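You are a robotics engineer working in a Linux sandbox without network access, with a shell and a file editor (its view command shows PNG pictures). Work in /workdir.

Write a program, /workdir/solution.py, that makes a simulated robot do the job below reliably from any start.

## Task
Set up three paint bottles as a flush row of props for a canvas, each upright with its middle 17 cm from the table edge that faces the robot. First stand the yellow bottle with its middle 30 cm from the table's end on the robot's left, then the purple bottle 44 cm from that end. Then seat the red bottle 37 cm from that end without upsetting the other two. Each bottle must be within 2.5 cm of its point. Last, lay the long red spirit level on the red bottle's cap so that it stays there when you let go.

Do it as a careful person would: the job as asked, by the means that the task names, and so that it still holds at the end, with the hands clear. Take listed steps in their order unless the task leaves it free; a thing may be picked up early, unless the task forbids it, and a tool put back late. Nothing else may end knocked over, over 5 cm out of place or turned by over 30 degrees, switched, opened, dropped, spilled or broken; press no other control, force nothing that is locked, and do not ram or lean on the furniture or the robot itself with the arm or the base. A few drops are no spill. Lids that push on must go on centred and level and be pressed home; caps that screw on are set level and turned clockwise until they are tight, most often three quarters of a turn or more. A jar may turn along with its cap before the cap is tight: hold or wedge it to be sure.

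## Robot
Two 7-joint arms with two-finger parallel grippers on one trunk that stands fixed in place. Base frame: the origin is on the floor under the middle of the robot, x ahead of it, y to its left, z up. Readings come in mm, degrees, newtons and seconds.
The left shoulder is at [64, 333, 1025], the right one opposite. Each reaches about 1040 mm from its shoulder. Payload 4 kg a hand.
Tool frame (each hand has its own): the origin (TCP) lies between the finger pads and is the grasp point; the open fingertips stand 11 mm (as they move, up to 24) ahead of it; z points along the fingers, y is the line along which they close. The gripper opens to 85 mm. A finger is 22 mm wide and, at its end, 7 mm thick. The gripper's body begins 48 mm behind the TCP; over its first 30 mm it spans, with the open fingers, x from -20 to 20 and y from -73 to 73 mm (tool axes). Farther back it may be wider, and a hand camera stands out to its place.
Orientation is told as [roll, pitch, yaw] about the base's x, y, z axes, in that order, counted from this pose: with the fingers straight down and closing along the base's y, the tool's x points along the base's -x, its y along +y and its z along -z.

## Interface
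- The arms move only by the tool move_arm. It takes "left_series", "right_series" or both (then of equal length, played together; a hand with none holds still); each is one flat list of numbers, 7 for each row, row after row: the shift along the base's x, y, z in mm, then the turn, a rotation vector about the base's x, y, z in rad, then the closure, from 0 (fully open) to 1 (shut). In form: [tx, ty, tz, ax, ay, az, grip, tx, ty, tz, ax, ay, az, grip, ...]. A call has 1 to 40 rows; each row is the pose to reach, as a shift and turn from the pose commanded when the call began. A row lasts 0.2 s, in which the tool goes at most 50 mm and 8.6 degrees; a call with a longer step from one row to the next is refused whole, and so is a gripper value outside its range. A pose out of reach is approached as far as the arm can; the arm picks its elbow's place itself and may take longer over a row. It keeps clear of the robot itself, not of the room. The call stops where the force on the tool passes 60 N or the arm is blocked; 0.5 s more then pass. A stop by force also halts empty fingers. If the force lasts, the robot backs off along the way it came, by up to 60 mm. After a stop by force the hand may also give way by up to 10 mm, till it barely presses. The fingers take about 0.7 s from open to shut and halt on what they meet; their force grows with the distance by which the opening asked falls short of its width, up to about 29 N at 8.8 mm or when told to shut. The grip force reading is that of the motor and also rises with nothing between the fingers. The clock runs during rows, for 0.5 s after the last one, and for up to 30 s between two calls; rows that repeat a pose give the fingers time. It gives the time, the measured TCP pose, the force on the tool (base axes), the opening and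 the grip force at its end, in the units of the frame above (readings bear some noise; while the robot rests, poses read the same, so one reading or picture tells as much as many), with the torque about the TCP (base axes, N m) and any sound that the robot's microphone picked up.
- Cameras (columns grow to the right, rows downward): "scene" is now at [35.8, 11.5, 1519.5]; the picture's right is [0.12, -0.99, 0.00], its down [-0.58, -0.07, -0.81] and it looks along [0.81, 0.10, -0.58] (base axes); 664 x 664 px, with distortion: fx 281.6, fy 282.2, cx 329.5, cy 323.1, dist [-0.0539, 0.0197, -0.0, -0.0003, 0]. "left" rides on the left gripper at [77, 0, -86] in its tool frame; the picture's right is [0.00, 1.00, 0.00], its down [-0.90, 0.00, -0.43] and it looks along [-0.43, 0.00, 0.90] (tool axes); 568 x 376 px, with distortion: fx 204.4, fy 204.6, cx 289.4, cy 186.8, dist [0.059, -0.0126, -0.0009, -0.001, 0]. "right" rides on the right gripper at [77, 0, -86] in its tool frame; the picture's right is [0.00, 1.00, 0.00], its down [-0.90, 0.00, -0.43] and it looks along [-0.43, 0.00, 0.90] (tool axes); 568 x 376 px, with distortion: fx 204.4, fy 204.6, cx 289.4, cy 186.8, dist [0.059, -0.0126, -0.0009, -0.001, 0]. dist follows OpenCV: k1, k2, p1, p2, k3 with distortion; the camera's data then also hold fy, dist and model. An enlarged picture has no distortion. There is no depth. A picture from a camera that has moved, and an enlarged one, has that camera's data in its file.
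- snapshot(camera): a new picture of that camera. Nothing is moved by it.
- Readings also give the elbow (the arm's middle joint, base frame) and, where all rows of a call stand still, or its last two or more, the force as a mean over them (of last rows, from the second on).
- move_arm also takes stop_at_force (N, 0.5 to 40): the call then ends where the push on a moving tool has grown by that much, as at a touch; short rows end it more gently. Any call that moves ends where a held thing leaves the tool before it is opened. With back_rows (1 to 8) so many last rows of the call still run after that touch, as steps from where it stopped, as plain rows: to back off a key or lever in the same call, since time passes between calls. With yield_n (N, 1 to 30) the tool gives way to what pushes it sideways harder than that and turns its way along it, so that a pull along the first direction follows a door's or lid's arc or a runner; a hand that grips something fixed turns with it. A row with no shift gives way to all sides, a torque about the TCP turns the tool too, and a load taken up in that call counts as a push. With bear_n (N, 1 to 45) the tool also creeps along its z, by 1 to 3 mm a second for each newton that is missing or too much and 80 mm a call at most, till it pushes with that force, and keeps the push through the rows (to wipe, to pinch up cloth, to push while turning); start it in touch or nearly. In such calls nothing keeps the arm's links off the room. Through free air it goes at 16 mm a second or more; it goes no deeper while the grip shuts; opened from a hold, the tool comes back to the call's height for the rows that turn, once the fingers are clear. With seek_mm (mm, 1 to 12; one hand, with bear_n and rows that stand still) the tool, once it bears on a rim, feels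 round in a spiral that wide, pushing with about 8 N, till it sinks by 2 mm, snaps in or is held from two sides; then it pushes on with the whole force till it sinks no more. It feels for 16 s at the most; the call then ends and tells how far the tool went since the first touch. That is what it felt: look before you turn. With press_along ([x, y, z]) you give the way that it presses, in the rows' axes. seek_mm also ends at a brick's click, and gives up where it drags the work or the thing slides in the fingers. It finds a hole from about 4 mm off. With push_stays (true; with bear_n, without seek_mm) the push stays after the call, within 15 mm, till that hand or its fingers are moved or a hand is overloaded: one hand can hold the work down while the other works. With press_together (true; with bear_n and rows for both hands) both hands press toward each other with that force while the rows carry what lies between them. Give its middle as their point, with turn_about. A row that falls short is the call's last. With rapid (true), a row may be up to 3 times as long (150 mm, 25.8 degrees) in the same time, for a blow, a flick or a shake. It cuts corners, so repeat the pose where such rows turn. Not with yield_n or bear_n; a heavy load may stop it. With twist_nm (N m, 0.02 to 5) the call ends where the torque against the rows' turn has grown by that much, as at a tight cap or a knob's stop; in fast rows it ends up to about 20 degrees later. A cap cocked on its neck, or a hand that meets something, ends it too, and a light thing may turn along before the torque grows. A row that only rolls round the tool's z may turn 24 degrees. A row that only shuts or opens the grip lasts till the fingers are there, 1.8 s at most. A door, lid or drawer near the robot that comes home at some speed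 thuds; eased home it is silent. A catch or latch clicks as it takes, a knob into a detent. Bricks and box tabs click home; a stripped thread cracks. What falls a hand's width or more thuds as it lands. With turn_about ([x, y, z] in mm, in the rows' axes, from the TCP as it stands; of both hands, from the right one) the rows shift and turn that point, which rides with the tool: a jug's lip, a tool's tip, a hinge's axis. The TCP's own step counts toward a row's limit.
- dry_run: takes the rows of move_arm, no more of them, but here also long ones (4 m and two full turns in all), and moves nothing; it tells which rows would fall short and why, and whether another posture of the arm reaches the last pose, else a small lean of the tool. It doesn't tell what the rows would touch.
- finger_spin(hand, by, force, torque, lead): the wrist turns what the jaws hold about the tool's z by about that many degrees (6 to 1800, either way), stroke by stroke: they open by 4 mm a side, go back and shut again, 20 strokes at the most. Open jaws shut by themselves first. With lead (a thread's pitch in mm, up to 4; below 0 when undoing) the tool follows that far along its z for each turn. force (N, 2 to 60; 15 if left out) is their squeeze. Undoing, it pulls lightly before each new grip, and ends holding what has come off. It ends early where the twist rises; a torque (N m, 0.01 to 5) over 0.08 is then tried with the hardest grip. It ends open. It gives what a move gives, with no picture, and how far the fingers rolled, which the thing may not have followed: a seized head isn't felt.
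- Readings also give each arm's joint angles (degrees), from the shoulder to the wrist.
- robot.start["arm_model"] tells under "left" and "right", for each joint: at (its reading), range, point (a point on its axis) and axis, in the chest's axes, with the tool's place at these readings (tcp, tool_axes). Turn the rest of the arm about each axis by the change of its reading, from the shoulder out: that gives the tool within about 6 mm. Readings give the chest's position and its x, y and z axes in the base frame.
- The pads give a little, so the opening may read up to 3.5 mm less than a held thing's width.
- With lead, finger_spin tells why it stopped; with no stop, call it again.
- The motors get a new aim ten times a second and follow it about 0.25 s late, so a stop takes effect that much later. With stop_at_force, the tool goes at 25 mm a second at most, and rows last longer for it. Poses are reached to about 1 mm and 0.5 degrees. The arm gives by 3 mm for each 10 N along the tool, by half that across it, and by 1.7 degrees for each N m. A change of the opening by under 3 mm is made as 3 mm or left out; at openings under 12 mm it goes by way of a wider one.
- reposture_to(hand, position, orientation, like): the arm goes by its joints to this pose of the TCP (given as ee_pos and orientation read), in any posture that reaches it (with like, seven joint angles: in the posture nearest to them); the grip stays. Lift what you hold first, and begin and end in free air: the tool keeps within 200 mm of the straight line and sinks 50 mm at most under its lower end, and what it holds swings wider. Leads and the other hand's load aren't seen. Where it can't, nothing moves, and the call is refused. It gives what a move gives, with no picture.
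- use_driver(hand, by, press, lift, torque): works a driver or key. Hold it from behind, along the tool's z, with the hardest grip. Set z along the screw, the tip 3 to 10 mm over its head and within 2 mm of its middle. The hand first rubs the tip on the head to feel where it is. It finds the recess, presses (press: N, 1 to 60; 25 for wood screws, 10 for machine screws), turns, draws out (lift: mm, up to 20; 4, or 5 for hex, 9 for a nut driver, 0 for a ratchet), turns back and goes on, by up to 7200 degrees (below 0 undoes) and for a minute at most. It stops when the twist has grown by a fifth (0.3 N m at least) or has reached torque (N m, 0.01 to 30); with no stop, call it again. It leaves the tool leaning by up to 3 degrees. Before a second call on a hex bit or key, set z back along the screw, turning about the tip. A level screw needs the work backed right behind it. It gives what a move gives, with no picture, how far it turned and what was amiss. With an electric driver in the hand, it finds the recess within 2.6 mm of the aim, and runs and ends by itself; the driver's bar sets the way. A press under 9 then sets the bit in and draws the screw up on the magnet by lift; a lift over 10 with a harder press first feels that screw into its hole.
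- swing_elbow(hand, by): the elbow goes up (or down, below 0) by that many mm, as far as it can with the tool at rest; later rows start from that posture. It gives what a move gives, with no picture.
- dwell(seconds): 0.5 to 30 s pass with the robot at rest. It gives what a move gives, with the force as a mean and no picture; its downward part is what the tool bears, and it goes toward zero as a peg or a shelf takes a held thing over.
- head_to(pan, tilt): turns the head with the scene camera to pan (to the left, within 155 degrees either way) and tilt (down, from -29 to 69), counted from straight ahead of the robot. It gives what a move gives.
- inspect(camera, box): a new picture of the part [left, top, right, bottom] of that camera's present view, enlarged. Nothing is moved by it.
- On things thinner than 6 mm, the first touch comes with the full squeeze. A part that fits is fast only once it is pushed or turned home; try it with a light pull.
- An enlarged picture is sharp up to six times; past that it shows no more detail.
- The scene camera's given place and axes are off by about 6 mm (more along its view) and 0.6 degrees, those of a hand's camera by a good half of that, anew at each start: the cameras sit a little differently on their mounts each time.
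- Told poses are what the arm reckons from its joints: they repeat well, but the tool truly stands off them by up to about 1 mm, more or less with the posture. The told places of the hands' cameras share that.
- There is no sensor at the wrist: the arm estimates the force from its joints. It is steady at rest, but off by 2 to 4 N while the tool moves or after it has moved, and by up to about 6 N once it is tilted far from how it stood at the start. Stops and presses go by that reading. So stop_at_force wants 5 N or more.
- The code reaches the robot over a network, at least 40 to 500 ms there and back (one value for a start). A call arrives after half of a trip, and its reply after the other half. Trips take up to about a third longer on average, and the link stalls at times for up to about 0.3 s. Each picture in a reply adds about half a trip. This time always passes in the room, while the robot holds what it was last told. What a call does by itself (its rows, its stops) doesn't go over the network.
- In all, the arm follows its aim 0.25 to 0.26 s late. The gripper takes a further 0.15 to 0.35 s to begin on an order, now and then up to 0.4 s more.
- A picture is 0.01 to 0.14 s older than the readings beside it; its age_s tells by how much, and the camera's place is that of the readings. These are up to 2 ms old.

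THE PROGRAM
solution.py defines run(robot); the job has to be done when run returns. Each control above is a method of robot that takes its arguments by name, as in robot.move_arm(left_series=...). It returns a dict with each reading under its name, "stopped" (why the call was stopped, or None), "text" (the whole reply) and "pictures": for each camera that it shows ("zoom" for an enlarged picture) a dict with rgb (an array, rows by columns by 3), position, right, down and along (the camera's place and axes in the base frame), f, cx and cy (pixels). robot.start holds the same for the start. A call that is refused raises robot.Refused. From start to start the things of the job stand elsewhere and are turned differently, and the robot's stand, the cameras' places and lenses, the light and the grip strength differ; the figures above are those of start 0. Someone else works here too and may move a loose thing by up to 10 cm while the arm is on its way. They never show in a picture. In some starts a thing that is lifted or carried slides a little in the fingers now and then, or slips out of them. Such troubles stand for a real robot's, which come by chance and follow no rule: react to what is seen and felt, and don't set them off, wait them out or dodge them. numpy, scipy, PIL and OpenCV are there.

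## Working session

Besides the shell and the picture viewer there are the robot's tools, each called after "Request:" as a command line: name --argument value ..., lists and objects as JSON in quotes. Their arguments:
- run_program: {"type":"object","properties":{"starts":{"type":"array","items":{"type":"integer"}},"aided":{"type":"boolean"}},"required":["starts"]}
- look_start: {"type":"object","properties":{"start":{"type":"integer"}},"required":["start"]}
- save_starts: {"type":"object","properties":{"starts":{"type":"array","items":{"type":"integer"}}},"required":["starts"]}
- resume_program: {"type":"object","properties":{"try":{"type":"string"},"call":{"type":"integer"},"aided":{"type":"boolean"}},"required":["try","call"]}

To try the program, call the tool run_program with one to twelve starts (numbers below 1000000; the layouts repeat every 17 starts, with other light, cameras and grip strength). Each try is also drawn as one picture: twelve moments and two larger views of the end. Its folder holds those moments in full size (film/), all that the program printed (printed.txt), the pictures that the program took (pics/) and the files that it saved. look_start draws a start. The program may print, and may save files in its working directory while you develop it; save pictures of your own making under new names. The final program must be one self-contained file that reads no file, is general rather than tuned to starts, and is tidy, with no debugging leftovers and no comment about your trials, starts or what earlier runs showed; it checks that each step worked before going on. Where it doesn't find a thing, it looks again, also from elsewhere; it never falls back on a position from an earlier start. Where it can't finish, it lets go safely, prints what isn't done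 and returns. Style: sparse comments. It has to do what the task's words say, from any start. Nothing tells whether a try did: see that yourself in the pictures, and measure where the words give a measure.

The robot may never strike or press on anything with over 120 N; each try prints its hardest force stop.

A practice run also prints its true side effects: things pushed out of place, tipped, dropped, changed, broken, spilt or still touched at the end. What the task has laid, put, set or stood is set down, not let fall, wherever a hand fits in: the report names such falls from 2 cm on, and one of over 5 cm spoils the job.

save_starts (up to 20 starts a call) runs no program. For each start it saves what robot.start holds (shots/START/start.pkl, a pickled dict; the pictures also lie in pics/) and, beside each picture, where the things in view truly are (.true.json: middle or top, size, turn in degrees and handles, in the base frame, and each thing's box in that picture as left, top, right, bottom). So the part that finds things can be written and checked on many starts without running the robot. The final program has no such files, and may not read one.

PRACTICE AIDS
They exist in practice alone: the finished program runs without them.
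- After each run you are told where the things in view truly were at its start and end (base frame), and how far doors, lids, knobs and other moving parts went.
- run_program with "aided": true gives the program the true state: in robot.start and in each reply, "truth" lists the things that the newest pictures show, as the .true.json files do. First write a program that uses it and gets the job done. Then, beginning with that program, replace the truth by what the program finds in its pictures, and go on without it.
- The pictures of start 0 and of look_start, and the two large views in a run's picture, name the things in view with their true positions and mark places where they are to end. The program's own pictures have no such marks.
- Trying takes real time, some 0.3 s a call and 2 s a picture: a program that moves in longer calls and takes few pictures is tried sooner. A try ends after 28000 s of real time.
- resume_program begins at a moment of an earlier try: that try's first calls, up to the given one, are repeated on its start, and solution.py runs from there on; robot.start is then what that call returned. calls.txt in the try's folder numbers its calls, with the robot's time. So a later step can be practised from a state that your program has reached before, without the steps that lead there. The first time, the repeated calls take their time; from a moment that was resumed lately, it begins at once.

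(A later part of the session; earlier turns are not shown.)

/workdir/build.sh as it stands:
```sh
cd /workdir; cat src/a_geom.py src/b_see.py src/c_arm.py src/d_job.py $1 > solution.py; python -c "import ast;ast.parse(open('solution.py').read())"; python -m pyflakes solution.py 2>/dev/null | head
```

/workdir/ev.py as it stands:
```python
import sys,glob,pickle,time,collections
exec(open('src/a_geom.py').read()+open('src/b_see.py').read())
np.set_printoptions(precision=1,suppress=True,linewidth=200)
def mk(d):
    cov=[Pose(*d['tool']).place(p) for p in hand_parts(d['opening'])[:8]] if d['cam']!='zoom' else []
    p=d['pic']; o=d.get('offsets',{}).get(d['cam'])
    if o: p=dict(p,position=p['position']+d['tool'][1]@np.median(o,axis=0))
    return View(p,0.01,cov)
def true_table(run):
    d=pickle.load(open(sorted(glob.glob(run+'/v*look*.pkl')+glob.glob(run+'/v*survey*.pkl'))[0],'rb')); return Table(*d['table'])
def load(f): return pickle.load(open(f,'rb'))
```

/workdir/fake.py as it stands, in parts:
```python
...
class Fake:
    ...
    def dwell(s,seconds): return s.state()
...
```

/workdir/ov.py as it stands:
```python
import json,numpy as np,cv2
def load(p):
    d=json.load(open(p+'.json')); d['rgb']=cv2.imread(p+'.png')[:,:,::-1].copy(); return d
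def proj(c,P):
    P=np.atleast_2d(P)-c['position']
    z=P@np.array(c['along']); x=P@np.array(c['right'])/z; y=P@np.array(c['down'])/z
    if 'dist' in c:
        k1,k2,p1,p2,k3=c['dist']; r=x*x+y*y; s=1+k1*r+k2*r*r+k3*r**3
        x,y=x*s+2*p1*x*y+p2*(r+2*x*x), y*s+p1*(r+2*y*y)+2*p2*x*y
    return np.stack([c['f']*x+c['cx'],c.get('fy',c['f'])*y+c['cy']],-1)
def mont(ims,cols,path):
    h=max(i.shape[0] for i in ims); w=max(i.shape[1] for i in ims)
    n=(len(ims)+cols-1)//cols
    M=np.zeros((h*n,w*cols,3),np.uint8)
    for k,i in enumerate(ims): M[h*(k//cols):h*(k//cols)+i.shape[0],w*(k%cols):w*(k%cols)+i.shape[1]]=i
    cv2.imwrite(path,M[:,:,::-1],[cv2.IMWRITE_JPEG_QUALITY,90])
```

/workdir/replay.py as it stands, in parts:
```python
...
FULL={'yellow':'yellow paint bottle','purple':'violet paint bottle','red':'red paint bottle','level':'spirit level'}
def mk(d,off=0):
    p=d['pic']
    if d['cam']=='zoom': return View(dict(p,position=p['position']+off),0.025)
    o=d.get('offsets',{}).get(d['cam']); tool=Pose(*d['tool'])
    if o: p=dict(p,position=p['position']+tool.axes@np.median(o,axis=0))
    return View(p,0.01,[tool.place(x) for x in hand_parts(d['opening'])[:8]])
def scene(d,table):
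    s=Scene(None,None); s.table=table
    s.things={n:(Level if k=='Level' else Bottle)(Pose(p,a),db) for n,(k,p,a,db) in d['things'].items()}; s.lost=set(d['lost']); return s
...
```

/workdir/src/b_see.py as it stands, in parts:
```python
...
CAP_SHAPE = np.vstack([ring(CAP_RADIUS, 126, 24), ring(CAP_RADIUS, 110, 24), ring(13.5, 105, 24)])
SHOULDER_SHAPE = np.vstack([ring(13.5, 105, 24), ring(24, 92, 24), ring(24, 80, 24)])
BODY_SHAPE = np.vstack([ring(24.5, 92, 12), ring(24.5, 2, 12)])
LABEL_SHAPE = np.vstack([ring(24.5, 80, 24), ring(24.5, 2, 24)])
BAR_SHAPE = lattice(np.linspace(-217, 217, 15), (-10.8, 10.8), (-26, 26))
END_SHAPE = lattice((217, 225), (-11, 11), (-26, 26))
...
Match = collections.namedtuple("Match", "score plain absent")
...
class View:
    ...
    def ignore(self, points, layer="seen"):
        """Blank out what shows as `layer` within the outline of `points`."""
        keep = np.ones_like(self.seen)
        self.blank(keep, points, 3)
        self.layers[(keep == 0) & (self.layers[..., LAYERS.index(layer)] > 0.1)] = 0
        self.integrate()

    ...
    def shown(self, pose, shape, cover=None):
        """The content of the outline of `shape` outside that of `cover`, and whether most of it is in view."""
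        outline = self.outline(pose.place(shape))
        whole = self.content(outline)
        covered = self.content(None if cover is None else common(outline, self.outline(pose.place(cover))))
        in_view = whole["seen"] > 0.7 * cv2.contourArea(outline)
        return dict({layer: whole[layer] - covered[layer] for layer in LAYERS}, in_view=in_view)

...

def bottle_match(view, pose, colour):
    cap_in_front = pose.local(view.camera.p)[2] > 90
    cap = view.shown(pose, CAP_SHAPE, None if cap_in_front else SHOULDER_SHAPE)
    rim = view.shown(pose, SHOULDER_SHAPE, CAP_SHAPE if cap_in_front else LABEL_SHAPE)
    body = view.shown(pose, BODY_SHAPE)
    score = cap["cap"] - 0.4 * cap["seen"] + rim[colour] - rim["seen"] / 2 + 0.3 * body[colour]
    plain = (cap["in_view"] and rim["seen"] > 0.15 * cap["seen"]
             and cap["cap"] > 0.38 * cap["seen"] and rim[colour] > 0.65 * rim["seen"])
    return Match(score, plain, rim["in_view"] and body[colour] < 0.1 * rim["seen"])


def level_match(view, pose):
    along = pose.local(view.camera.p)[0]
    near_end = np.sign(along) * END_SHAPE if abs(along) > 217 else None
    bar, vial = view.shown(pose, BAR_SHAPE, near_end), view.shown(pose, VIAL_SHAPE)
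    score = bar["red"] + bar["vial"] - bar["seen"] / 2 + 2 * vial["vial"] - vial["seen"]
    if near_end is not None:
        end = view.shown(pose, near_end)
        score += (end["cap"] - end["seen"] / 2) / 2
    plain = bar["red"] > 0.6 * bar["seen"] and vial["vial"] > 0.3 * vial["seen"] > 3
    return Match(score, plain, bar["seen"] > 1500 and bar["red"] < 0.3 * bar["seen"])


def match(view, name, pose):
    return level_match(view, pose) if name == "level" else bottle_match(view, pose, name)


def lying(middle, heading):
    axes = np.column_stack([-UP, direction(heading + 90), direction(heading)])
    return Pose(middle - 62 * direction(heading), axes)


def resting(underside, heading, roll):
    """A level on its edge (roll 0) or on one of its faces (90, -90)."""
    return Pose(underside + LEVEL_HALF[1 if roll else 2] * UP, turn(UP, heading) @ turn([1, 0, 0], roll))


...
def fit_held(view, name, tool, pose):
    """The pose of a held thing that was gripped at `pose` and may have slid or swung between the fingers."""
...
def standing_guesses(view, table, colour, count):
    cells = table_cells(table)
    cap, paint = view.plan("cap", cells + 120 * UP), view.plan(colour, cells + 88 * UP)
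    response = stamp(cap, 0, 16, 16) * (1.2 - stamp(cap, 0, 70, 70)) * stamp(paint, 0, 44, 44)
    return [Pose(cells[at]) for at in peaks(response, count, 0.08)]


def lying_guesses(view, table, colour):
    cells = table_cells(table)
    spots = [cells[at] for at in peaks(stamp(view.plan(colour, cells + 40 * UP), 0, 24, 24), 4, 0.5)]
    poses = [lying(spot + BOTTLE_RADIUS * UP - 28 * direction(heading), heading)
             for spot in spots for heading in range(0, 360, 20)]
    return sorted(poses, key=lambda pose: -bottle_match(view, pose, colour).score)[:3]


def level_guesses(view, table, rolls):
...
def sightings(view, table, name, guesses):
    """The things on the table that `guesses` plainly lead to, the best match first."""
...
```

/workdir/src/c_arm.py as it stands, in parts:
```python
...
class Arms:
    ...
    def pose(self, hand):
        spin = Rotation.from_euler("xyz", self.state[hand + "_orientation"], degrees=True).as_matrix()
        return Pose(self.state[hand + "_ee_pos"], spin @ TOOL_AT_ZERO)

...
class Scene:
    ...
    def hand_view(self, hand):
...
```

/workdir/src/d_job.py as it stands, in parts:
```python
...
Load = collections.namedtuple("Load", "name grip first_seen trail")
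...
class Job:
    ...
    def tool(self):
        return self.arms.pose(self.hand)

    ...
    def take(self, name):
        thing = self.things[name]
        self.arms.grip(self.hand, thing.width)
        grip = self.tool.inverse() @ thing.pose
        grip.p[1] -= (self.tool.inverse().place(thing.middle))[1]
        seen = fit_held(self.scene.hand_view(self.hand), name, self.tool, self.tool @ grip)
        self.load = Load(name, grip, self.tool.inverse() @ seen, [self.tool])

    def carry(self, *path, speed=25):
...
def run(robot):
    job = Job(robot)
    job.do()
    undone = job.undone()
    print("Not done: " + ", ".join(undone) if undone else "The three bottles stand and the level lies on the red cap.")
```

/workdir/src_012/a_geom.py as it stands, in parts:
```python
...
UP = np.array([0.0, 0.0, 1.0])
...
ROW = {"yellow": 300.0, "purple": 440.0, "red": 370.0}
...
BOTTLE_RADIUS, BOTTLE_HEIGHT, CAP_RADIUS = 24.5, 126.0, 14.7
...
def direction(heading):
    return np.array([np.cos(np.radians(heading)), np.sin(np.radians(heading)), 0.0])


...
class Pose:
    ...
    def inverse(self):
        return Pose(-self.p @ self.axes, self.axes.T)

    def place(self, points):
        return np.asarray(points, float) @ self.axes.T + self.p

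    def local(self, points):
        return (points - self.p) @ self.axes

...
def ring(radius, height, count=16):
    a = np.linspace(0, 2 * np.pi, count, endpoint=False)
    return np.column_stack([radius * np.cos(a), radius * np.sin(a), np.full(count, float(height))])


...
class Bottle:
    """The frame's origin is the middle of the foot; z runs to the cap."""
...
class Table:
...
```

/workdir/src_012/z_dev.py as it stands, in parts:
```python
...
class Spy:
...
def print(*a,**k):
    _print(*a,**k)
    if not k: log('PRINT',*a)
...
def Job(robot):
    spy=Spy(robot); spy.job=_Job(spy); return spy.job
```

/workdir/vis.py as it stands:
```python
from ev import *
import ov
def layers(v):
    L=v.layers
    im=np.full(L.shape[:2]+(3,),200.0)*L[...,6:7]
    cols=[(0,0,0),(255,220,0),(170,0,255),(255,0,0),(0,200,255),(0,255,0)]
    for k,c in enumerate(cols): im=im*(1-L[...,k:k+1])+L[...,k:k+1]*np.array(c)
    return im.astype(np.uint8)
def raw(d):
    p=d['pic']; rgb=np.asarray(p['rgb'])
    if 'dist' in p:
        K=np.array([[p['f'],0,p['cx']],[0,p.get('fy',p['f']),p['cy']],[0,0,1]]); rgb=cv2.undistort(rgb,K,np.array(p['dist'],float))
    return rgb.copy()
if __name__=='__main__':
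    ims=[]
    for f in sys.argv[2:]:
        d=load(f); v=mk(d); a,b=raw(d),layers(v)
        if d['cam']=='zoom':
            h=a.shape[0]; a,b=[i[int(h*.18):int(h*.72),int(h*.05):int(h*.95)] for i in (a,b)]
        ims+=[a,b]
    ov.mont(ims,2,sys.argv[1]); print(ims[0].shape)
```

View /workdir/v/a.jpg

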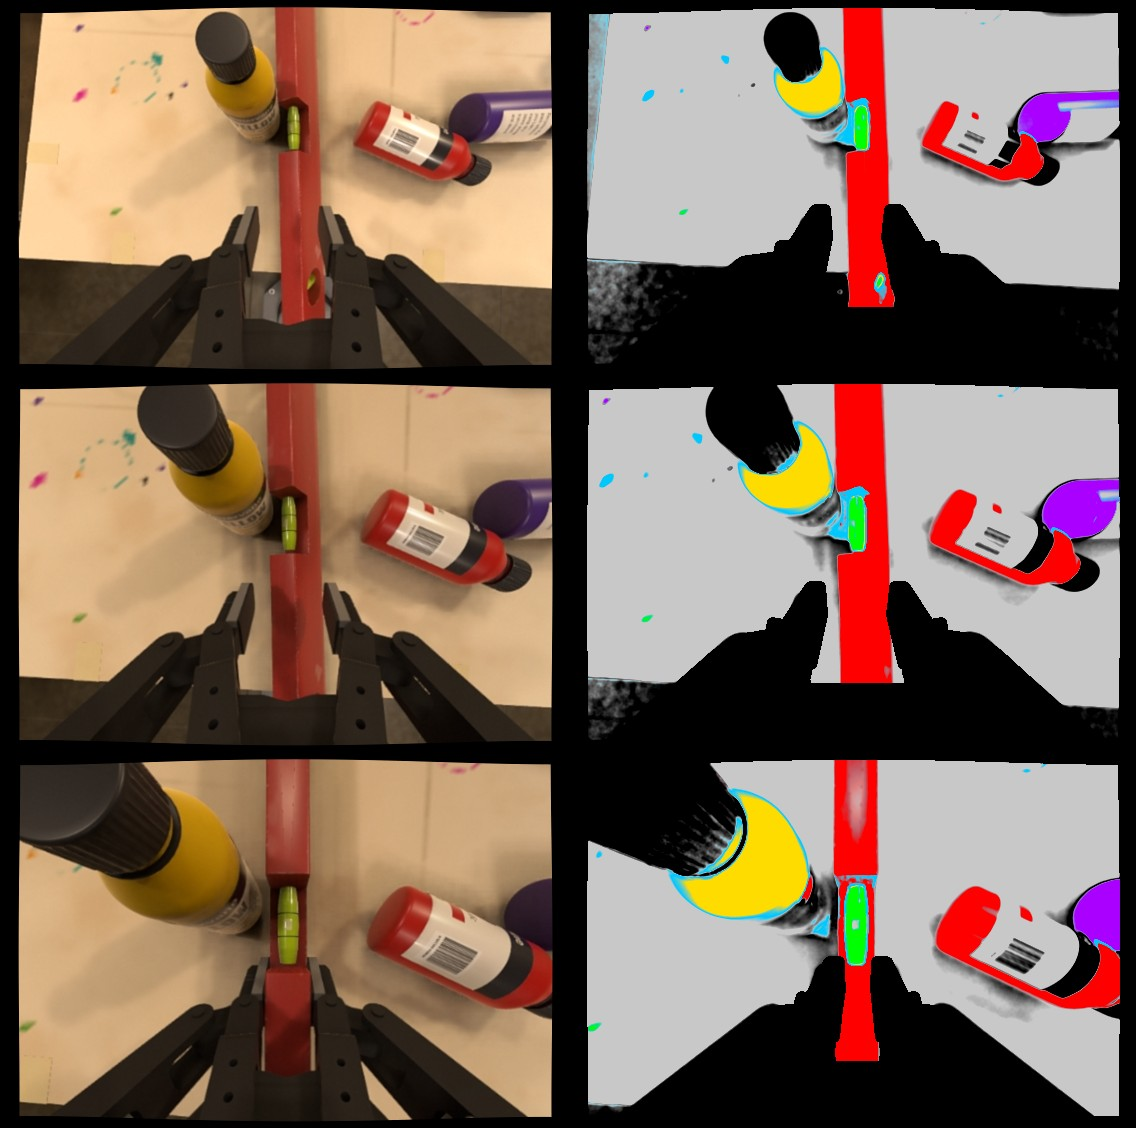

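```bash
cd /workdir; python - <<'E'
def sub(f,a,b,n=1):
    s=open(f).read(); assert s.count(a)>=1,(f,a); assert n!=1 or s.count(a)==1,(f,a,s.count(a)); open(f,'w').write(s.replace(a,b))
B,C,D='src/b_see.py','src/c_arm.py','src/d_job.py'
sub(B,'''LABEL_SHAPE = np.vstack([ring(24.5, 80, 24), ring(24.5, 2, 24)])
''','''LABEL_SHAPE = np.vstack([ring(24.5, 80, 24), ring(24.5, 10, 24)])
FOOT_SHAPE = np.vstack([ring(24.5, 10, 24), ring(23, 0, 24)])
''')
s=open(B).read()
a=s.index('def bottle_match'); b=s.index('def level_match')
s=s[:a]+'''def bottle_match(view, pose, colour):
    height = pose.local(view.camera.p)[2]
    cap = view.shown(pose, CAP_SHAPE, None if height > 100 else SHOULDER_SHAPE)
    rim = view.shown(pose, SHOULDER_SHAPE, CAP_SHAPE if height > 100 else LABEL_SHAPE)
    body = view.shown(pose, BODY_SHAPE)
    score = cap["cap"] - 0.4 * cap["seen"] + rim[colour] - rim["seen"] / 2 + 0.3 * body[colour]
    plain = cap["in_view"] and rim["seen"] > 0.15 * cap["seen"] and rim[colour] > 0.65 * rim["seen"]
    if Bottle(pose).upright:
        plain = plain and cap["cap"] > 0.38 * cap["seen"]
    else:
        foot = view.shown(pose, FOOT_SHAPE, LABEL_SHAPE if height > 10 else None)
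        score += foot[colour] - foot["seen"] / 2
        plain = (plain and cap["cap"] > 0.2 * cap["seen"] > 2 and body[colour] < 0.85 * body["seen"]
                 and (height > 100 or foot[colour] > 0.5 * foot["seen"]))
    return Match(score, plain, rim["in_view"] and body[colour] < 0.1 * rim["seen"])


'''+s[b:]
s=s.replace('''    poses = [lying(spot + BOTTLE_RADIUS * UP - 28 * direction(heading), heading)
             for spot in spots for heading in range(0, 360, 20)]''','''    poses = [lying(spot + BOTTLE_RADIUS * UP + offset * direction(heading), heading)
             for spot in spots for heading in range(0, 360, 20) for offset in (-28, 58)]''')
open(B,'w').write(s)
E
cat > t6.py <<'E'
from replay import *
for f in [f'007_start0/v{k}' for k in (132,135,141,144,167,176,202)]+[f'012_start30/v{k}' for k in (130,134,136,138,140,144)]:
    f=f'runs/{f}.pkl'; d=pickle.load(open(f,'rb')); lo='012' in f
    T={t['name']:t for t in d['truth'] or []}
    ly=[n for n in ROW if FULL[n] in T and T[FULL[n]]['tilt']>60]
    table=Table(*d['table']); v=mk(d,np.array([6,-16,0]) if lo else np.array([-8,7,0]))
    L=sightings(v,table,'level',level_guesses(v,table,(0,90,-90)))
    if L or lo: v.ignore((L[0].pose if L else resting(np.array([520,-46,900.]),1,90)).place(BAR_SHAPE),'red')
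    for n in ly:
        t0=time.time(); G=standing_guesses(v,table,n,3)+lying_guesses(v,table,n); S=sightings(v,table,n,G)
        print(f[5:],d['cam'],n,[(t.middle-T[FULL[n]]['centre'],bool(t.upright),round(match(v,n,t.pose).score)) for t in S[:4]],round(time.time()-t0,1))
E
python t6.py
```

```text
007_start0/v132.pkl zoom purple [(array([ 4., -2.,  0.]), False, 361), (array([ 4., -3.,  0.]), False, 360), (array([ 4., -3.,  0.]), False, 360)] 0.4
007_start0/v132.pkl zoom red [(array([ 3., -2.,  0.]), False, 656), (array([ 3., -2.,  0.]), False, 656), (array([ 3., -2.,  0.]), False, 654)] 0.4
007_start0/v135.pkl right purple [(array([-0., 36.,  0.]), False, 1300), (array([ 0., 35.,  0.]), False, 1297)] 0.3
007_start0/v135.pkl right red [(array([-5.,  0.,  0.]), False, 1681), (array([-5.,  0.,  0.]), False, 1680), (array([-5.,  0.,  0.]), False, 1680)] 0.3
007_start0/v141.pkl left purple [(array([10., 37.,  0.]), False, 1223)] 0.3
007_start0/v141.pkl left red [(array([ 3., -2.,  0.]), False, 1738), (array([ 3., -2.,  0.]), False, 1738), (array([ 3., -2.,  0.]), False, 1738)] 0.3
007_start0/v144.pkl left purple [(array([13., 42.,  0.]), False, 1953), (array([13., 41.,  0.]), False, 1953)] 0.3
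007_start0/v144.pkl left red [(array([ 3., -1.,  0.]), False, 2580), (array([ 4., -1.,  0.]), False, 2579), (array([ 3., -1.,  0.]), False, 2579)] 0.4
007_start0/v167.pkl left purple [] 0.6
007_start0/v167.pkl left red [] 0.4
007_start0/v176.pkl zoom purple [(array([ 4., -2.,  0.]), False, 361), (array([ 4., -2.,  0.]), False, 360), (array([ 25., -35.,   0.]), False, 234)] 0.3
007_start0/v176.pkl zoom red [(array([ 3., -2.,  0.]), False, 656), (array([ 3., -2.,  0.]), False, 656), (array([ 3., -2.,  0.]), False, 654)] 0.4
007_start0/v202.pkl zoom purple [(array([ 4., -2.,  0.]), False, 360), (array([ 4., -2.,  0.]), False, 359), (array([ 25., -35.,   0.]), False, 233)] 0.3
007_start0/v202.pkl zoom red [(array([ 3., -2.,  0.]), False, 656), (array([ 3., -2.,  0.]), False, 655), (array([ 3., -2.,  0.]), False, 654)] 0.4
012_start30/v130.pkl zoom red [(array([ 6., -1.,  0.]), False, 512), (array([6., 0., 0.]), False, 511), (array([ 5., -2.,  0.]), False, 506)] 0.4
012_start30/v134.pkl zoom red [(array([-0.,  1.,  0.]), False, 472), (array([-0.,  1.,  0.]), False, 471)] 0.4
012_start30/v136.pkl zoom red [(array([ 7., -2.,  0.]), False, 529), (array([ 7., -2.,  0.]), False, 529)] 0.4
012_start30/v138.pkl left red [(array([ 7., -0.,  0.]), False, 399), (array([ 7., -0.,  0.]), False, 399), (array([ 7., -0.,  0.]), False, 399)] 0.3
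012_start30/v140.pkl left red [(array([5., 1., 0.]), False, 433), (array([5., 2., 0.]), False, 433), (array([5., 1., 0.]), False, 432)] 0.3
012_start30/v144.pkl right red [(array([ 6., -2.,  0.]), False, 485), (array([ 6., -2.,  0.]), False, 485), (array([ 6., -2.,  0.]), False, 485)] 0.3
```

```bash
cd /workdir; ls runs/012_start31/pics | head -12; sed -n 126,132p runs/012_start30/calls.txt; sed -n 126,134p runs/007_start0/calls.txt; sh build.sh src/z_dev.py; OMP_NUM_THREADS=1 python replay.py 'runs/012*' | head -14
```

```text
000_left.json
000_left.png
000_right.json
000_right.png
000_scene.json
000_scene.png
006_zoom.json
006_zoom.png
009_left.json
009_left.png
011_left.json
011_left.png
126 243.5 s move_arm
127 248.2 s move_arm
128 254.9 s reposture_to
129 256.1 s head_to
130 256.4 s inspect
131 259.1 s head_to
132 259.3 s inspect
126 229.2 s move_arm
127 230.9 s dwell
128 231.8 s move_arm
129 232.7 s move_arm
130 237.3 s move_arm
131 238.5 s head_to
132 238.7 s inspect
133 248.3 s move_arm
134 250.4 s move_arm
012_start21 off [6. 0. 0.] lost 
     v103 l:[11. -1.  1.]^ y:[-1. -1.  1.] p:[0. 0. 1.] r:None 
012_start30 off [  6. -16.   0.] lost 
     v130 l:[10. -2.  0.]L y:[ 2. -2.  1.] p:[4. 0. 1.] r:[ 7. -0.  0.]L 
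     v132 l:[11. -5.  0.]L y:[ 5. -5.  1.] p:[ 7. -3.  1.] r:None {'red'}
     v134 l:[6. 1. 0.]L y:[-5.  0.  1.] p:[-2.  4.  1.] r:[-0.  1.  0.]L 
     v136 l:[ 9. -4.  0.]L y:[ 5. -3.  1.] p:[ 8. -1.  1.] r:[ 7. -2.  0.]L 
012_start31 off [ 8. -7.  0.] lost 
     v101 l:[-1. -1.  0.]^ y:[-0. -3.  1.] p:[-2. -1.  1.] r:None 
012_start32 off [-2.  2.  0.] lost 
     v100 l:[ 5. -2.  0.]^ y:[ 1. -1.  1.] p:[ 0. -2.  1.] r:None 
     v103 l:[ 169.   12. -126.] y:[ 1. -1.  1.] p:[ 0. -2.  1.] r:None 
     v106 l:[ 169.   12. -126.] y:[ 1. -1.  1.] p:[ 0. -2.  1.] r:None 
     v109 l:[ 169.   12. -126.] y:[ 1. -1.  1.] p:[ 0. -2.  1.] r:None Traceback (most recent call last):
  File "/workdir/replay.py", line 38, in <module>
    for l in o: print(l,flush=True)
                ~~~~~^^^^^^^^^^^^^^
BrokenPipeError: [Errno 32] Broken pipe
Exception ignored on flushing sys.stdout:
BrokenPipeError: [Errno 32] Broken pipe
```

```bash
cd /workdir; python - <<'E'
s=open('src/z_dev.py').read()
s=s.replace("    spy=Spy(robot); spy.job","""    spy=Spy(robot)
    if 'scene' not in (robot.start.get('pictures') or {}): spy.start=dict(robot.dwell(seconds=0.5),pictures=robot.snapshot(camera='scene')['pictures'])
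    spy.job""")
open('src/z_dev.py','w').write(s)
E
sh build.sh src/z_dev.py
```

```text
(no output)
```

Request:
resume_program --try "012_start30" --call 128 --aided true

```text
start 30: the program ran to its end; ended at 854 s after 340 calls; force stops 0; side effects: bottle red tipped; picture: runs/015_start30/film.png
truly, at the start (base frame, mm): yellow paint bottle middle [682.0, 220.0, 961.0], turned -90.0 degrees; island front edge top [605.0, -360.0, 900.0], turned -90.0 degrees; violet paint bottle middle [696.0, -139.0, 961.0], turned -164.0 degrees; red paint bottle middle [906.0, 66.0, 961.0], turned 83.0 degrees; spirit level middle [572.0, 0.0, 926.0], turned -90.0 degrees; lid middle [906.0, 66.0, 1018.0], turned 83.0 degrees; lid middle [696.0, -139.0, 1018.0], turned -164.0 degrees
truly, at the end (base frame, mm): yellow paint bottle middle [651.0, 80.0, 961.0], turned -94.0 degrees; island front edge top [605.0, -360.0, 900.0], turned -90.0 degrees; violet paint bottle middle [644.0, -100.0, 961.0], turned -129.0 degrees; red paint bottle middle [634.0, 230.0, 924.0], turned 8.0 degrees; spirit level middle [516.0, -46.0, 911.0], turned -179.0 degrees; lid middle [626.0, 287.0, 923.0], turned 8.0 degrees; green rag middle [814.0, -704.0, 1007.0], its own corners [[902.0, -690.0, 911.0], [722.0, -707.0, 922.0], [739.0, -708.0, 962.0], [868.0, -733.0, 988.0]], 10% lying open
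truly, parts that move: left island drawer slides from 0 (shut) to 400 (open) mm: 0 at the start, 0 to 0 on the way, 0 at the end
Trouble: the red slid in the fingers
Trouble: the red slid in the fingers
Trouble: the red slid in the fingers
Trouble: the red slid in the fingers
Trouble: the red slid in the fingers
Trouble: the red slid in the fingers
Trouble: the red slid in the fingers
Trouble: it slipped out of the fingers
Trouble: the red slid in the fingers
Trouble: the red slid in the fingers
Trouble: the red slid in the fingers
Trouble: the red slid in the fingers
Trouble: the red slid in the fingers
Trouble: the red slid in the fingers
Not done: purple, red, level
```

```bash
cd /workdir; awk '/>> raise_bottle/{f=1} f' runs/015_start30/log.txt | grep -v "see \(level\|yellow\|purple\)" | cut -c1-170 | sed -n 1,75p
```

```text
>> raise_bottle ['red']
15 dry_run every row is in reach
16 move_arm left 286.1 [714.0, 243.1, 1139.8] [-0.1, 15.1, 172.1] w 85.2 F [-1.0, -2.5, 0.8] J [4, 43, -14, 29, 11, 94, -3]  
17 move_arm left 287.9 [753.6, 238.4, 1028.6] [0.4, 15.0, 172.3] w 85.2 F [-1.7, -1.6, 1.6] J [3, 47, -14, 41, 11, 78, -4]  
18 snapshot left
      see red thorough ([776.3, 233.0, 924.5], 'LYING', 4)  belief [776.3, 233.0, 924.5]
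19 move_arm left 290.6 [753.7, 238.3, 1028.6] [0.4, 15.1, 172.3] w 71.2 F [-1.5, -1.4, 0.7] J [3, 47, -14, 41, 11, 78, -4]  
20 move_arm left 292.2 [762.3, 236.0, 989.4] [0.0, 14.8, 170.5] w 71.2 F [-0.7, -0.5, -1.7] J [3, 49, -14, 44, 11, 73, -3]  
21 snapshot left
      see red thorough ([776.1, 233.0, 924.5], 'LYING', 4)  belief [776.1, 233.0, 924.5]
22 move_arm left 295.1 [775.8, 232.9, 936.7] [0.0, 14.8, 170.5] w 71.2 F [-1.1, 0.3, -0.2] J [3, 53, -13, 46, 11, 67, -3]  
>> take ['red']
23 move_arm left 297.1 [776.0, 232.8, 937.2] [0.0, 14.9, 170.5] w 47.6 F [-2.0, -1.4, -1.9] J [3, 53, -13, 46, 11, 67, -3]  
24 snapshot left
25 move_arm left 299.9 [776.1, 232.4, 982.4] [0.0, 14.9, 170.5] w 47.6 F [-2.0, -0.6, -3.6] J [4, 52, -13, 39, 11, 74, -2]  
      T red [773.0, 234.0, 970.0] -99.0 90
      T red [773.0, 234.0, 969.0] -99.0 90
26 snapshot left
      load slide 0.8 mid [776.3, 232.6, 969.0]
27 move_arm left 306.8 [652.4, 242.7, 980.7] [-0.3, 15.1, -90.7] w 47.6 F [-1.4, 0.1, -3.1] J [21, 46, 12, 51, 6, 87, -102]  
      T red [652.0, 240.0, 968.0] -1.0 90
28 snapshot left
      load slide 1.6 mid [651.1, 241.8, 967.9]
>> put []
29 move_arm left 310.9 [652.6, 243.3, 936.8] [-0.3, 15.1, -90.7] w 47.6 F [-0.6, 0.4, -3.5] J [21, 48, 12, 56, 6, 80, -103] stopped in row 11 (left hand): the force on th
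      T red [652.0, 241.0, 924.0] 0.0 90
30 move_arm left 312.2 [652.6, 243.4, 937.2] [-0.3, 15.1, -90.7] w 56.0 F [-0.4, 0.2, -1.9] J [21, 48, 12, 56, 6, 80, -103]  
      T red [656.0, 241.0, 924.0] 0.0 90
31 move_arm left 313.5 [652.6, 243.3, 937.0] [-0.3, 15.1, -90.7] w 72.8 F [-0.4, 0.2, -2.0] J [21, 48, 12, 56, 6, 80, -103]  
32 move_arm left 316.2 [652.3, 218.2, 1028.5] [-0.3, 15.1, -90.7] w 72.8 F [-0.7, 0.3, -2.9] J [22, 47, 13, 40, 5, 97, -102]  
33 dwell left 317.9 [652.4, 218.6, 1028.5] [-0.3, 15.1, -90.7] w 72.8 F [-0.7, 0.4, -3.0] J [22, 47, 13, 40, 5, 97, -102]  
34 snapshot left
      see red thorough ([654.8, 242.4, 924.5], 'LYING', 4)  belief [654.8, 242.4, 924.5]
>> raise_bottle ['red']
35 move_arm left 320.6 [612.8, 225.8, 1140.1] [-0.2, 15.0, -90.7] w 72.8 F [-1.7, -1.2, -1.6] J [22, 43, 14, 27, 6, 113, -98]  
36 move_arm left 324.4 [439.7, 600.2, 1209.3] [0.4, 25.1, -159.4] w 72.8 F [-1.4, -0.8, -0.9] J [-53, 5, -12, 77, -8, 75, 20]  
37 reposture_to left 326.0 [440.2, 599.7, 1209.5] [-0.1, 25.2, -160.1] w 72.8 F [-2.5, -0.6, -0.1] J [-49, 4, -9, 78, -8, 75, 21]  
38 dry_run every row is in reach
39 move_arm left 330.5 [644.8, 290.9, 1140.9] [0.1, -30.2, -90.0] w 72.8 F [0.1, 2.9, -1.5] J [-14, 44, -10, 31, -24, 107, -90]  
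40 move_arm left 332.6 [654.7, 290.1, 1017.8] [0.0, -29.9, -90.5] w 72.8 F [-1.0, 1.2, -2.6] J [-16, 45, -11, 52, -22, 88, -80]  
41 snapshot left
      see red thorough ([654.6, 244.8, 924.5], 'LYING', 5)  belief [654.8, 242.4, 924.5]
42 move_arm left 334.4 [654.7, 289.8, 1018.2] [0.0, -29.8, -90.5] w 72.8 F [-1.1, 1.4, -2.5] J [-16, 45, -11, 52, -22, 88, -80]  
43 move_arm left 335.9 [654.3, 272.1, 984.5] [-0.1, -30.2, -88.9] w 72.8 F [-0.8, 4.1, -1.2] J [-14, 45, -11, 59, -22, 80, -80]  
44 snapshot left
      see red thorough ([655.0, 243.9, 924.5], 'LYING', 4)  belief [655.0, 243.9, 924.5]
45 move_arm left 338.6 [655.0, 244.0, 936.0] [-0.2, -30.2, -89.4] w 72.8 F [0.4, 1.6, -0.7] J [-12, 47, -11, 64, -23, 73, -79]  
>> take ['red']
46 move_arm left 340.6 [655.1, 244.0, 936.2] [0.0, -30.2, -89.4] w 46.4 F [-0.4, 1.5, -0.6] J [-12, 47, -11, 64, -23, 73, -79]  
      T red [655.0, 241.0, 924.0] 0.0 90
47 snapshot left
48 move_arm left 343.5 [655.1, 244.3, 981.4] [0.0, -30.2, -89.4] w 46.4 F [0.6, 3.9, -3.6] J [-12, 45, -11, 60, -23, 79, -82]  
      T red [655.0, 241.0, 969.0] 0.0 90
      T red [655.0, 241.0, 968.0] 0.0 90
49 snapshot left
      load slide 25.0 mid [660.0, 227.8, 979.4]
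PRINT Trouble: the red slid in the fingers
>> free_hand []
50 dwell left 346.5 [655.1, 244.2, 981.5] [-0.1, -30.2, -89.4] w 46.4 F [0.5, 3.2, -3.9] J [-12, 45, -11, 60, -23, 79, -82]  
      T red [655.0, 241.0, 969.0] 0.0 90
>> put_back []
51 move_arm left 349.5 [654.9, 243.8, 936.3] [0.0, -30.2, -89.4] w 46.4 F [1.4, 2.3, -0.3] J [-12, 47, -11, 64, -23, 73, -78] stopped in row 11 (left hand): the force on 
      T red [655.0, 241.0, 924.0] 0.0 90
52 move_arm left 350.8 [654.9, 243.8, 936.3] [0.0, -30.2, -89.4] w 56.0 F [1.2, 2.4, -0.7] J [-12, 47, -11, 64, -23, 73, -78]  
      T red [655.0, 241.0, 924.0] 1.0 90
53 move_arm left 352.1 [654.9, 243.8, 936.3] [0.0, -30.2, -89.4] w 72.8 F [1.3, 2.2, -0.7] J [-12, 47, -11, 64, -23, 73, -78]  
54 move_arm left 354.8 [654.3, 292.2, 1018.9] [0.0, -30.2, -89.4] w 72.8 F [0.4, -0.2, -2.0] J [-15, 45, -10, 53, -23, 87, -80]  
>> overview []
55 move_arm left 356.5 [654.3, 291.6, 1139.3] [0.0, -30.1, -89.4] w 72.8 F [0.7, 1.7, -1.4] J [-13, 46, -9, 27, -24, 109, -91]  
56 move_arm left 360.6 [439.9, 600.4, 1210.7] [0.1, 25.1, -159.8] w 72.8 F [-2.1, -1.8, 0.6] J [-46, 4, -5, 77, -9, 75, 22]  
57 reposture_to left 361.8 [440.0, 600.2, 1210.7] [0.1, 25.0, -159.8] w 72.8 F [-2.1, -2.0, 0.6] J [-46, 4, -5, 77, -9, 75, 21]  
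59 inspect zoom
      see red thorough ([656.6, 243.1, 924.5], 'LYING', 24)  belief [656.6, 243.1, 924.5]
>> raise_bottle ['red']
60 dry_run every row is in reach
```

```bash
cd /workdir; python vis.py v/a.jpg runs/015_start30/v047.pkl runs/015_start30/v049.pkl
```

```text
(376, 568, 3)
```

View /workdir/v/a.jpg

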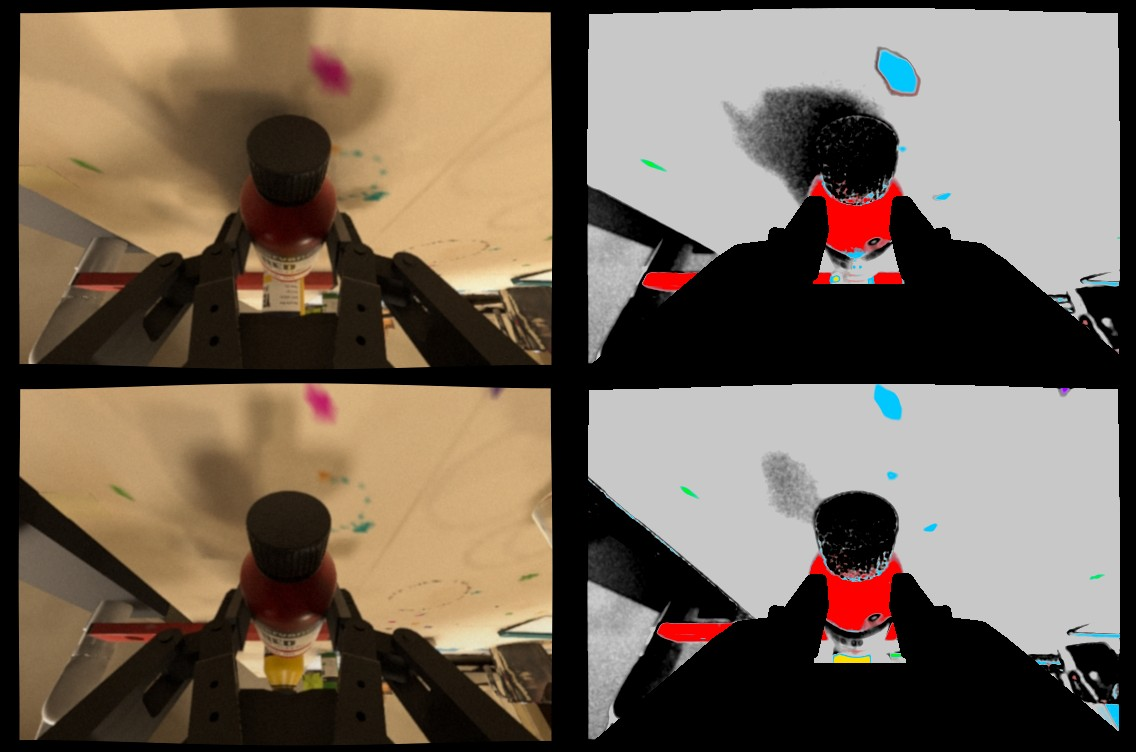

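```bash
cd /workdir; cat > t6.py <<'E'
from replay import *
def one(run):
    out=[]; L=open(run+'/log.txt').read()
    for name,k in re.findall(r">> take \['(\w+)'\]\n(?:.*\n){1,5}?(\d+) snapshot",L)[:7]:
        d=pickle.load(open(f'{run}/v{int(k):03d}.pkl','rb')); s=scene(d,Table(*d['table'])); tool=Pose(*d['tool']); t=s.things[name]
        grip=tool.inverse()@t.pose; grip.p[1]-=tool.inverse().place(t.middle)[1]
        seen=fit_held(mk(d),name,tool,tool@grip)
        out.append((name=='level',round(float(np.linalg.norm(seen.place(t.mark)-(tool@grip).place(t.mark))),1),run[5:],k))
    return out
import multiprocessing as mp
with mp.Pool(2) as p: R=sum(p.map(one,sorted(glob.glob('runs/01[125]*'))),[])
for lv in (False,True):
    x=sorted([r for r in R if r[0]==lv],key=lambda r:r[1]); print(lv,len(x),np.percentile([r[1] for r in x],[50,90]),x[-9:])
E
OMP_NUM_THREADS=1 python t6.py
```

```text
False 65 [2. 6.] [(False, 4.0, '011_start31', '40'), (False, 4.6, '012_start31', '40'), (False, 6.1, '015_start30', '24'), (False, 21.0, '015_start30', '47'), (False, 21.8, '015_start30', '69'), (False, 21.8, '015_start30', '113'), (False, 22.2, '015_start30', '157'), (False, 22.6, '015_start30', '135'), (False, 22.7, '015_start30', '91')]
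True 20 [1. 3.] [(True, 1.4, '011_start31', '90'), (True, 1.5, '011_start11', '84'), (True, 1.7, '011_start26', '88'), (True, 1.8, '012_start37', '84'), (True, 1.9, '012_start30', '21'), (True, 2.0, '012_start35', '84'), (True, 3.3, '011_start28', '87'), (True, 3.9, '012_start21', '86'), (True, 4.5, '011_start21', '86')]
```

```bash
cd /workdir; python - <<'E'
def sub(f,a,b,n=1):
    s=open(f).read(); assert s.count(a)>=1,(f,a); assert n!=1 or s.count(a)==1,(f,a,s.count(a)); open(f,'w').write(s.replace(a,b))
B,C,D='src/b_see.py','src/c_arm.py','src/d_job.py'
sub(D,'''        seen = fit_held(self.scene.hand_view(self.hand), name, self.tool, self.tool @ grip)
        self.load = Load(name, grip, self.tool.inverse() @ seen, [self.tool])
''','''        seen = self.tool.inverse() @ fit_held(self.scene.hand_view(self.hand), name, self.tool, self.tool @ grip)
        agrees = np.linalg.norm(seen.place(thing.mark) - grip.place(thing.mark)) < 8
        self.load = Load(name, grip, seen if agrees else grip, [self.tool])
''')
E
sh build.sh src/z_dev.py
```

```text
(no output)
```

Request:
resume_program --try "012_start30" --call 128 --aided true

```text
start 30: the program ran to its end; ended at 1020 s after 410 calls; force stops 0; side effects: bottle red tipped; picture: runs/016_start30/film.png
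truly, at the start (base frame, mm): yellow paint bottle middle [682.0, 220.0, 961.0], turned -90.0 degrees; island front edge top [605.0, -360.0, 900.0], turned -90.0 degrees; violet paint bottle middle [696.0, -139.0, 961.0], turned -164.0 degrees; red paint bottle middle [906.0, 66.0, 961.0], turned 83.0 degrees; spirit level middle [572.0, 0.0, 926.0], turned -90.0 degrees; lid middle [906.0, 66.0, 1018.0], turned 83.0 degrees; lid middle [696.0, -139.0, 1018.0], turned -164.0 degrees
truly, at the end (base frame, mm): yellow paint bottle middle [651.0, 80.0, 961.0], turned -94.0 degrees; island front edge top [605.0, -360.0, 900.0], turned -90.0 degrees; violet paint bottle middle [644.0, -100.0, 961.0], turned -129.0 degrees; red paint bottle middle [637.0, 226.0, 924.0], turned 8.0 degrees; spirit level middle [516.0, -46.0, 911.0], turned -179.0 degrees; lid middle [629.0, 283.0, 923.0], turned 8.0 degrees; green rag middle [814.0, -704.0, 1007.0], its own corners [[902.0, -690.0, 911.0], [722.0, -707.0, 922.0], [739.0, -708.0, 962.0], [868.0, -733.0, 988.0]], 10% lying open
truly, parts that move: left island drawer slides from 0 (shut) to 400 (open) mm: 0 at the start, 0 to 0 on the way, 0 at the end
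Trouble: it slipped out of the fingers
Trouble: it slipped out of the fingers
Trouble: the red slid in the fingers
Trouble: the red slid in the fingers
Trouble: the red slid in the fingers
Trouble: the red slid in the fingers
Trouble: the red slid in the fingers
Trouble: the red slid in the fingers
Trouble: the red slid in the fingers
Trouble: it slipped out of the fingers
Trouble: the red slid in the fingers
Trouble: the red slid in the fingers
Trouble: the red slid in the fingers
Trouble: it slipped out of the fingers
Not done: purple, red, level
```

```bash
cd /workdir; awk '/>> raise_bottle/{n++} n>=2' runs/016_start30/log.txt | grep -v "see \(level\|yellow\|purple\)" | grep -A14 ">> take" | cut -c1-150 | sed -n 1,64p
```

```text
>> take ['red']
40 move_arm left 327.4 [776.2, 224.6, 937.9] [0.7, 15.1, 170.0] w 47.6 F [-4.3, -2.8, 3.2] J [3, 53, -14, 46, 11, 67, -3]  
41 snapshot left
42 move_arm left 330.1 [776.1, 224.2, 982.9] [0.6, 15.0, 170.0] w 37.2 F [-1.5, -0.5, -2.4] J [4, 52, -13, 39, 10, 74, -2] stopped in row 4 (left hand
      T red [775.0, 223.0, 924.0] -102.0 90
PRINT Trouble: it slipped out of the fingers
>> free_hand []
43 dwell left 331.8 [776.1, 224.2, 982.8] [0.6, 15.0, 170.0] w 0.0 F [-1.3, -0.2, -2.3] J [4, 52, -13, 39, 10, 74, -2]  
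>> overview []
44 move_arm left 333.9 [717.2, 232.9, 1140.6] [0.6, 15.1, 170.0] w 0.0 F [-0.5, 0.6, -2.2] J [5, 44, -13, 26, 9, 95, -1]  
45 move_arm left 337.8 [439.5, 600.6, 1209.4] [0.2, 24.6, -160.1] w 0.0 F [-2.1, -5.2, -1.0] J [-40, 4, 2, 77, -10, 76, 22]  
46 reposture_to left 338.8 [439.6, 600.5, 1209.7] [0.1, 24.6, -160.1] w 0.0 F [-1.9, -5.5, -1.2] J [-40, 4, 2, 77, -10, 76, 22]  
48 inspect zoom
      see red thorough ([780.9, 223.6, 924.5], 'LYING', 25)  belief [780.9, 223.6, 924.5]
>> raise_bottle ['red']
--
>> take ['red']
57 move_arm left 358.2 [777.9, 222.9, 936.8] [0.1, 15.0, 168.5] w 46.4 F [-2.0, -0.4, -0.6] J [3, 54, -14, 45, 11, 67, -2]  
      T red [775.0, 224.0, 924.0] -101.0 90
58 snapshot left
59 move_arm left 360.9 [777.7, 222.3, 981.2] [0.2, 14.7, 168.5] w 46.4 F [-1.7, 0.2, -3.1] J [4, 53, -14, 38, 11, 76, -1]  
      T red [775.0, 223.0, 968.0] -102.0 91
60 snapshot left
      load slide 1.8 mid [777.7, 222.5, 966.6]
61 move_arm left 367.8 [652.3, 243.0, 982.1] [-0.1, 15.0, -90.2] w 46.4 F [0.4, -0.5, -2.1] J [21, 46, 13, 51, 6, 87, -102]  
      T red [652.0, 241.0, 969.0] 0.0 90
      T red [652.0, 242.0, 969.0] 0.0 90
62 snapshot left
      load slide 2.4 mid [651.0, 241.6, 966.2]
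>> put []
63 move_arm left 371.9 [652.8, 242.5, 936.6] [-0.1, 15.0, -90.1] w 46.4 F [-0.3, -3.0, -0.4] J [21, 48, 13, 56, 5, 80, -103] stopped in row 12 (left h
--
>> take ['red']
80 move_arm left 401.3 [651.1, 243.9, 937.6] [0.1, -30.0, -89.2] w 46.4 F [-2.5, 2.3, -0.9] J [-9, 46, -5, 66, -27, 73, -76]  
      T red [651.0, 241.0, 924.0] 0.0 90
81 snapshot left
82 move_arm left 404.1 [650.8, 243.6, 982.5] [0.1, -29.9, -89.2] w 46.4 F [1.3, 2.4, -5.2] J [-9, 43, -5, 62, -27, 79, -79]  
      T red [651.0, 240.0, 964.0] 0.0 94
83 snapshot left
      load slide 13.7 mid [649.1, 241.8, 972.3]
PRINT Trouble: the red slid in the fingers
>> free_hand []
84 dwell left 407.1 [650.7, 243.7, 982.2] [0.1, -29.9, -89.2] w 46.4 F [1.1, 2.3, -5.2] J [-9, 44, -5, 62, -27, 79, -79]  
      T red [651.0, 240.0, 963.0] 0.0 94
>> put_back []
85 move_arm left 409.8 [651.3, 244.0, 944.0] [0.1, -29.9, -89.2] w 46.4 F [-1.6, 1.2, -1.5] J [-9, 45, -5, 65, -27, 74, -77] stopped in row 10 (left h
      T red [651.0, 240.0, 925.0] 0.0 94
--
>> take ['red']
103 move_arm left 440.1 [649.4, 242.6, 937.2] [-0.2, -30.2, -88.4] w 46.4 F [-0.3, 2.8, 1.6] J [-9, 45, -5, 67, -28, 73, -76]  
      T red [649.0, 239.0, 924.0] 1.0 90
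104 snapshot left
105 move_arm left 442.9 [649.7, 243.1, 981.3] [-0.2, -30.1, -88.3] w 46.4 F [1.3, 1.9, -3.4] J [-9, 43, -4, 62, -28, 79, -80]  
      T red [650.0, 239.0, 968.0] 1.0 90
106 snapshot left
      load slide 5.1 mid [648.5, 238.2, 971.1]
107 move_arm left 445.2 [649.8, 242.7, 1007.8] [-0.2, -30.0, -88.3] w 46.4 F [0.8, 0.5, -4.9] J [-8, 42, -4, 59, -28, 82, -81]  
      T red [650.0, 239.0, 994.0] 1.0 90
      T red [649.0, 239.0, 994.0] 1.0 90
108 snapshot left
      load slide 5.8 mid [648.6, 238.1, 997.5]
109 move_arm left 452.4 [641.2, 236.5, 1006.4] [0.3, 59.6, -149.8] w 46.4 F [-5.3, -1.3, -0.2] J [56, 31, 32, 109, 76, 35, -124]  
      T red [652.0, 244.0, 1002.0] -46.0 1
--
```

```bash
cd /workdir; sed -n '/^109 move_arm/,/^122 /p' runs/016_start30/log.txt | cut -c1-170; grep -n "load slide\|PRINT" runs/016_start30/log.txt | cut -c1-70 | tail -32; python vis.py v/a.jpg runs/016_start30/v083.pkl runs/016_start30/v110.pkl
```

```text
109 move_arm left 452.4 [641.2, 236.5, 1006.4] [0.3, 59.6, -149.8] w 46.4 F [-5.3, -1.3, -0.2] J [56, 31, 32, 109, 76, 35, -124]  
      T red [652.0, 244.0, 1002.0] -46.0 1
110 snapshot left
      load slide 33.3 mid [652.4, 250.2, 1033.9]
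PRINT Trouble: the red slid in the fingers
>> free_hand []
111 dwell left 455.4 [641.3, 236.4, 1006.5] [0.3, 59.6, -149.7] w 46.4 F [-5.6, -1.1, -0.4] J [56, 31, 32, 109, 76, 35, -124]  
>> put_back []
112 move_arm left 458.2 [641.6, 236.8, 966.5] [0.4, 59.6, -149.6] w 46.4 F [-4.1, -0.9, -1.3] J [56, 36, 34, 111, 83, 32, -135] stopped in row 11 (left hand): the force o
      T red [653.0, 244.0, 962.0] -46.0 1
113 move_arm left 459.4 [641.3, 236.7, 966.4] [0.3, 59.6, -149.7] w 46.4 F [-2.5, -1.0, 0.9] J [56, 36, 34, 111, 83, 32, -136] stopped in row 3 (left hand): the force on 
      T red [652.0, 244.0, 962.0] -46.0 0
114 snapshot left
      load slide 3.5 mid [654.3, 243.9, 962.8]
115 move_arm left 461.9 [641.8, 236.0, 1021.8] [-0.2, 60.0, -150.8] w 46.4 F [-4.1, -1.5, -2.6] J [55, 29, 32, 109, 76, 36, -122]  
      T red [653.0, 243.0, 1017.0] -47.0 0
116 move_arm left 467.8 [649.9, 243.3, 1021.8] [-0.3, -29.8, -88.5] w 46.4 F [-0.5, 1.9, -3.1] J [-7, 42, -1, 57, -29, 85, -82]  
      T red [650.0, 238.0, 1003.0] 0.0 93
117 move_arm left 468.9 [649.3, 242.8, 997.3] [-0.3, -30.4, -88.1] w 46.4 F [0.6, 2.8, -4.1] J [-8, 42, -2, 61, -30, 81, -80]  
      T red [649.0, 237.0, 979.0] 1.0 94
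118 move_arm left 472.1 [649.4, 242.3, 944.0] [-0.3, -30.4, -88.1] w 46.4 F [-0.2, 1.6, -1.2] J [-8, 45, -2, 66, -30, 74, -76] stopped in row 13 (left hand): the force on
      T red [649.0, 237.0, 925.0] 1.0 94
119 move_arm left 473.4 [649.1, 242.8, 943.2] [-0.3, -30.4, -88.1] w 46.4 F [0.9, 0.5, -2.3] J [-8, 45, -2, 66, -30, 74, -76] stopped in row 3 (left hand): the force on t
      T red [649.0, 237.0, 925.0] 1.0 93
120 move_arm left 474.7 [649.2, 242.6, 943.6] [-0.3, -30.4, -88.1] w 56.0 F [0.6, 1.2, -0.6] J [-8, 45, -2, 66, -30, 74, -76]  
      T red [649.0, 236.0, 924.0] 2.0 90
121 move_arm left 476.2 [649.2, 242.7, 943.3] [-0.3, -30.4, -88.1] w 72.8 F [0.6, 0.9, -0.6] J [-8, 45, -2, 66, -30, 74, -76]  
122 move_arm left 478.9 [647.7, 291.1, 1025.4] [-0.3, -30.4, -88.1] w 72.8 F [-0.4, -0.5, -4.5] J [-12, 42, -1, 55, -29, 88, -78]  
328:      load slide 2.8 mid [654.8, 243.2, 963.1]
367:      load slide 4.5 mid [645.1, 235.0, 972.0]
372:      load slide 5.0 mid [645.5, 234.5, 997.7]
377:      load slide 33.2 mid [652.1, 249.3, 1032.9]
378:PRINT Trouble: the red slid in the fingers
388:      load slide 2.5 mid [654.4, 242.5, 963.1]
428:      load slide 4.4 mid [644.3, 234.9, 971.8]
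432:      load slide 5.2 mid [644.3, 233.8, 997.7]
437:      load slide 32.7 mid [651.8, 249.8, 1033.4]
438:PRINT Trouble: the red slid in the fingers
448:      load slide 2.6 mid [654.2, 243.6, 963.2]
487:      load slide 4.1 mid [641.9, 233.9, 973.1]
492:      load slide 5.4 mid [642.4, 233.1, 997.3]
496:      load slide 32.0 mid [652.9, 249.5, 1033.3]
497:PRINT Trouble: the red slid in the fingers
506:      load slide 2.3 mid [654.5, 242.5, 963.1]
545:PRINT Trouble: it slipped out of the fingers
575:      load slide 3.5 mid [638.9, 232.0, 971.3]
579:      load slide 3.3 mid [638.9, 231.4, 996.0]
584:      load slide 33.8 mid [651.4, 249.7, 1033.4]
585:PRINT Trouble: the red slid in the fingers
593:      load slide 4.2 mid [654.3, 244.6, 963.4]
633:      load slide 5.6 mid [637.6, 228.0, 972.7]
638:      load slide 15.2 mid [636.9, 229.0, 995.2]
639:PRINT Trouble: the red slid in the fingers
678:      load slide 4.3 mid [636.2, 226.9, 972.6]
682:      load slide 5.5 mid [636.5, 225.5, 996.4]
686:      load slide 33.3 mid [653.3, 250.8, 1033.4]
687:PRINT Trouble: the red slid in the fingers
697:      load slide 3.0 mid [654.4, 243.8, 963.0]
736:PRINT Trouble: it slipped out of the fingers
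742:PRINT Not done: purple, red, level
(376, 568, 3)
```

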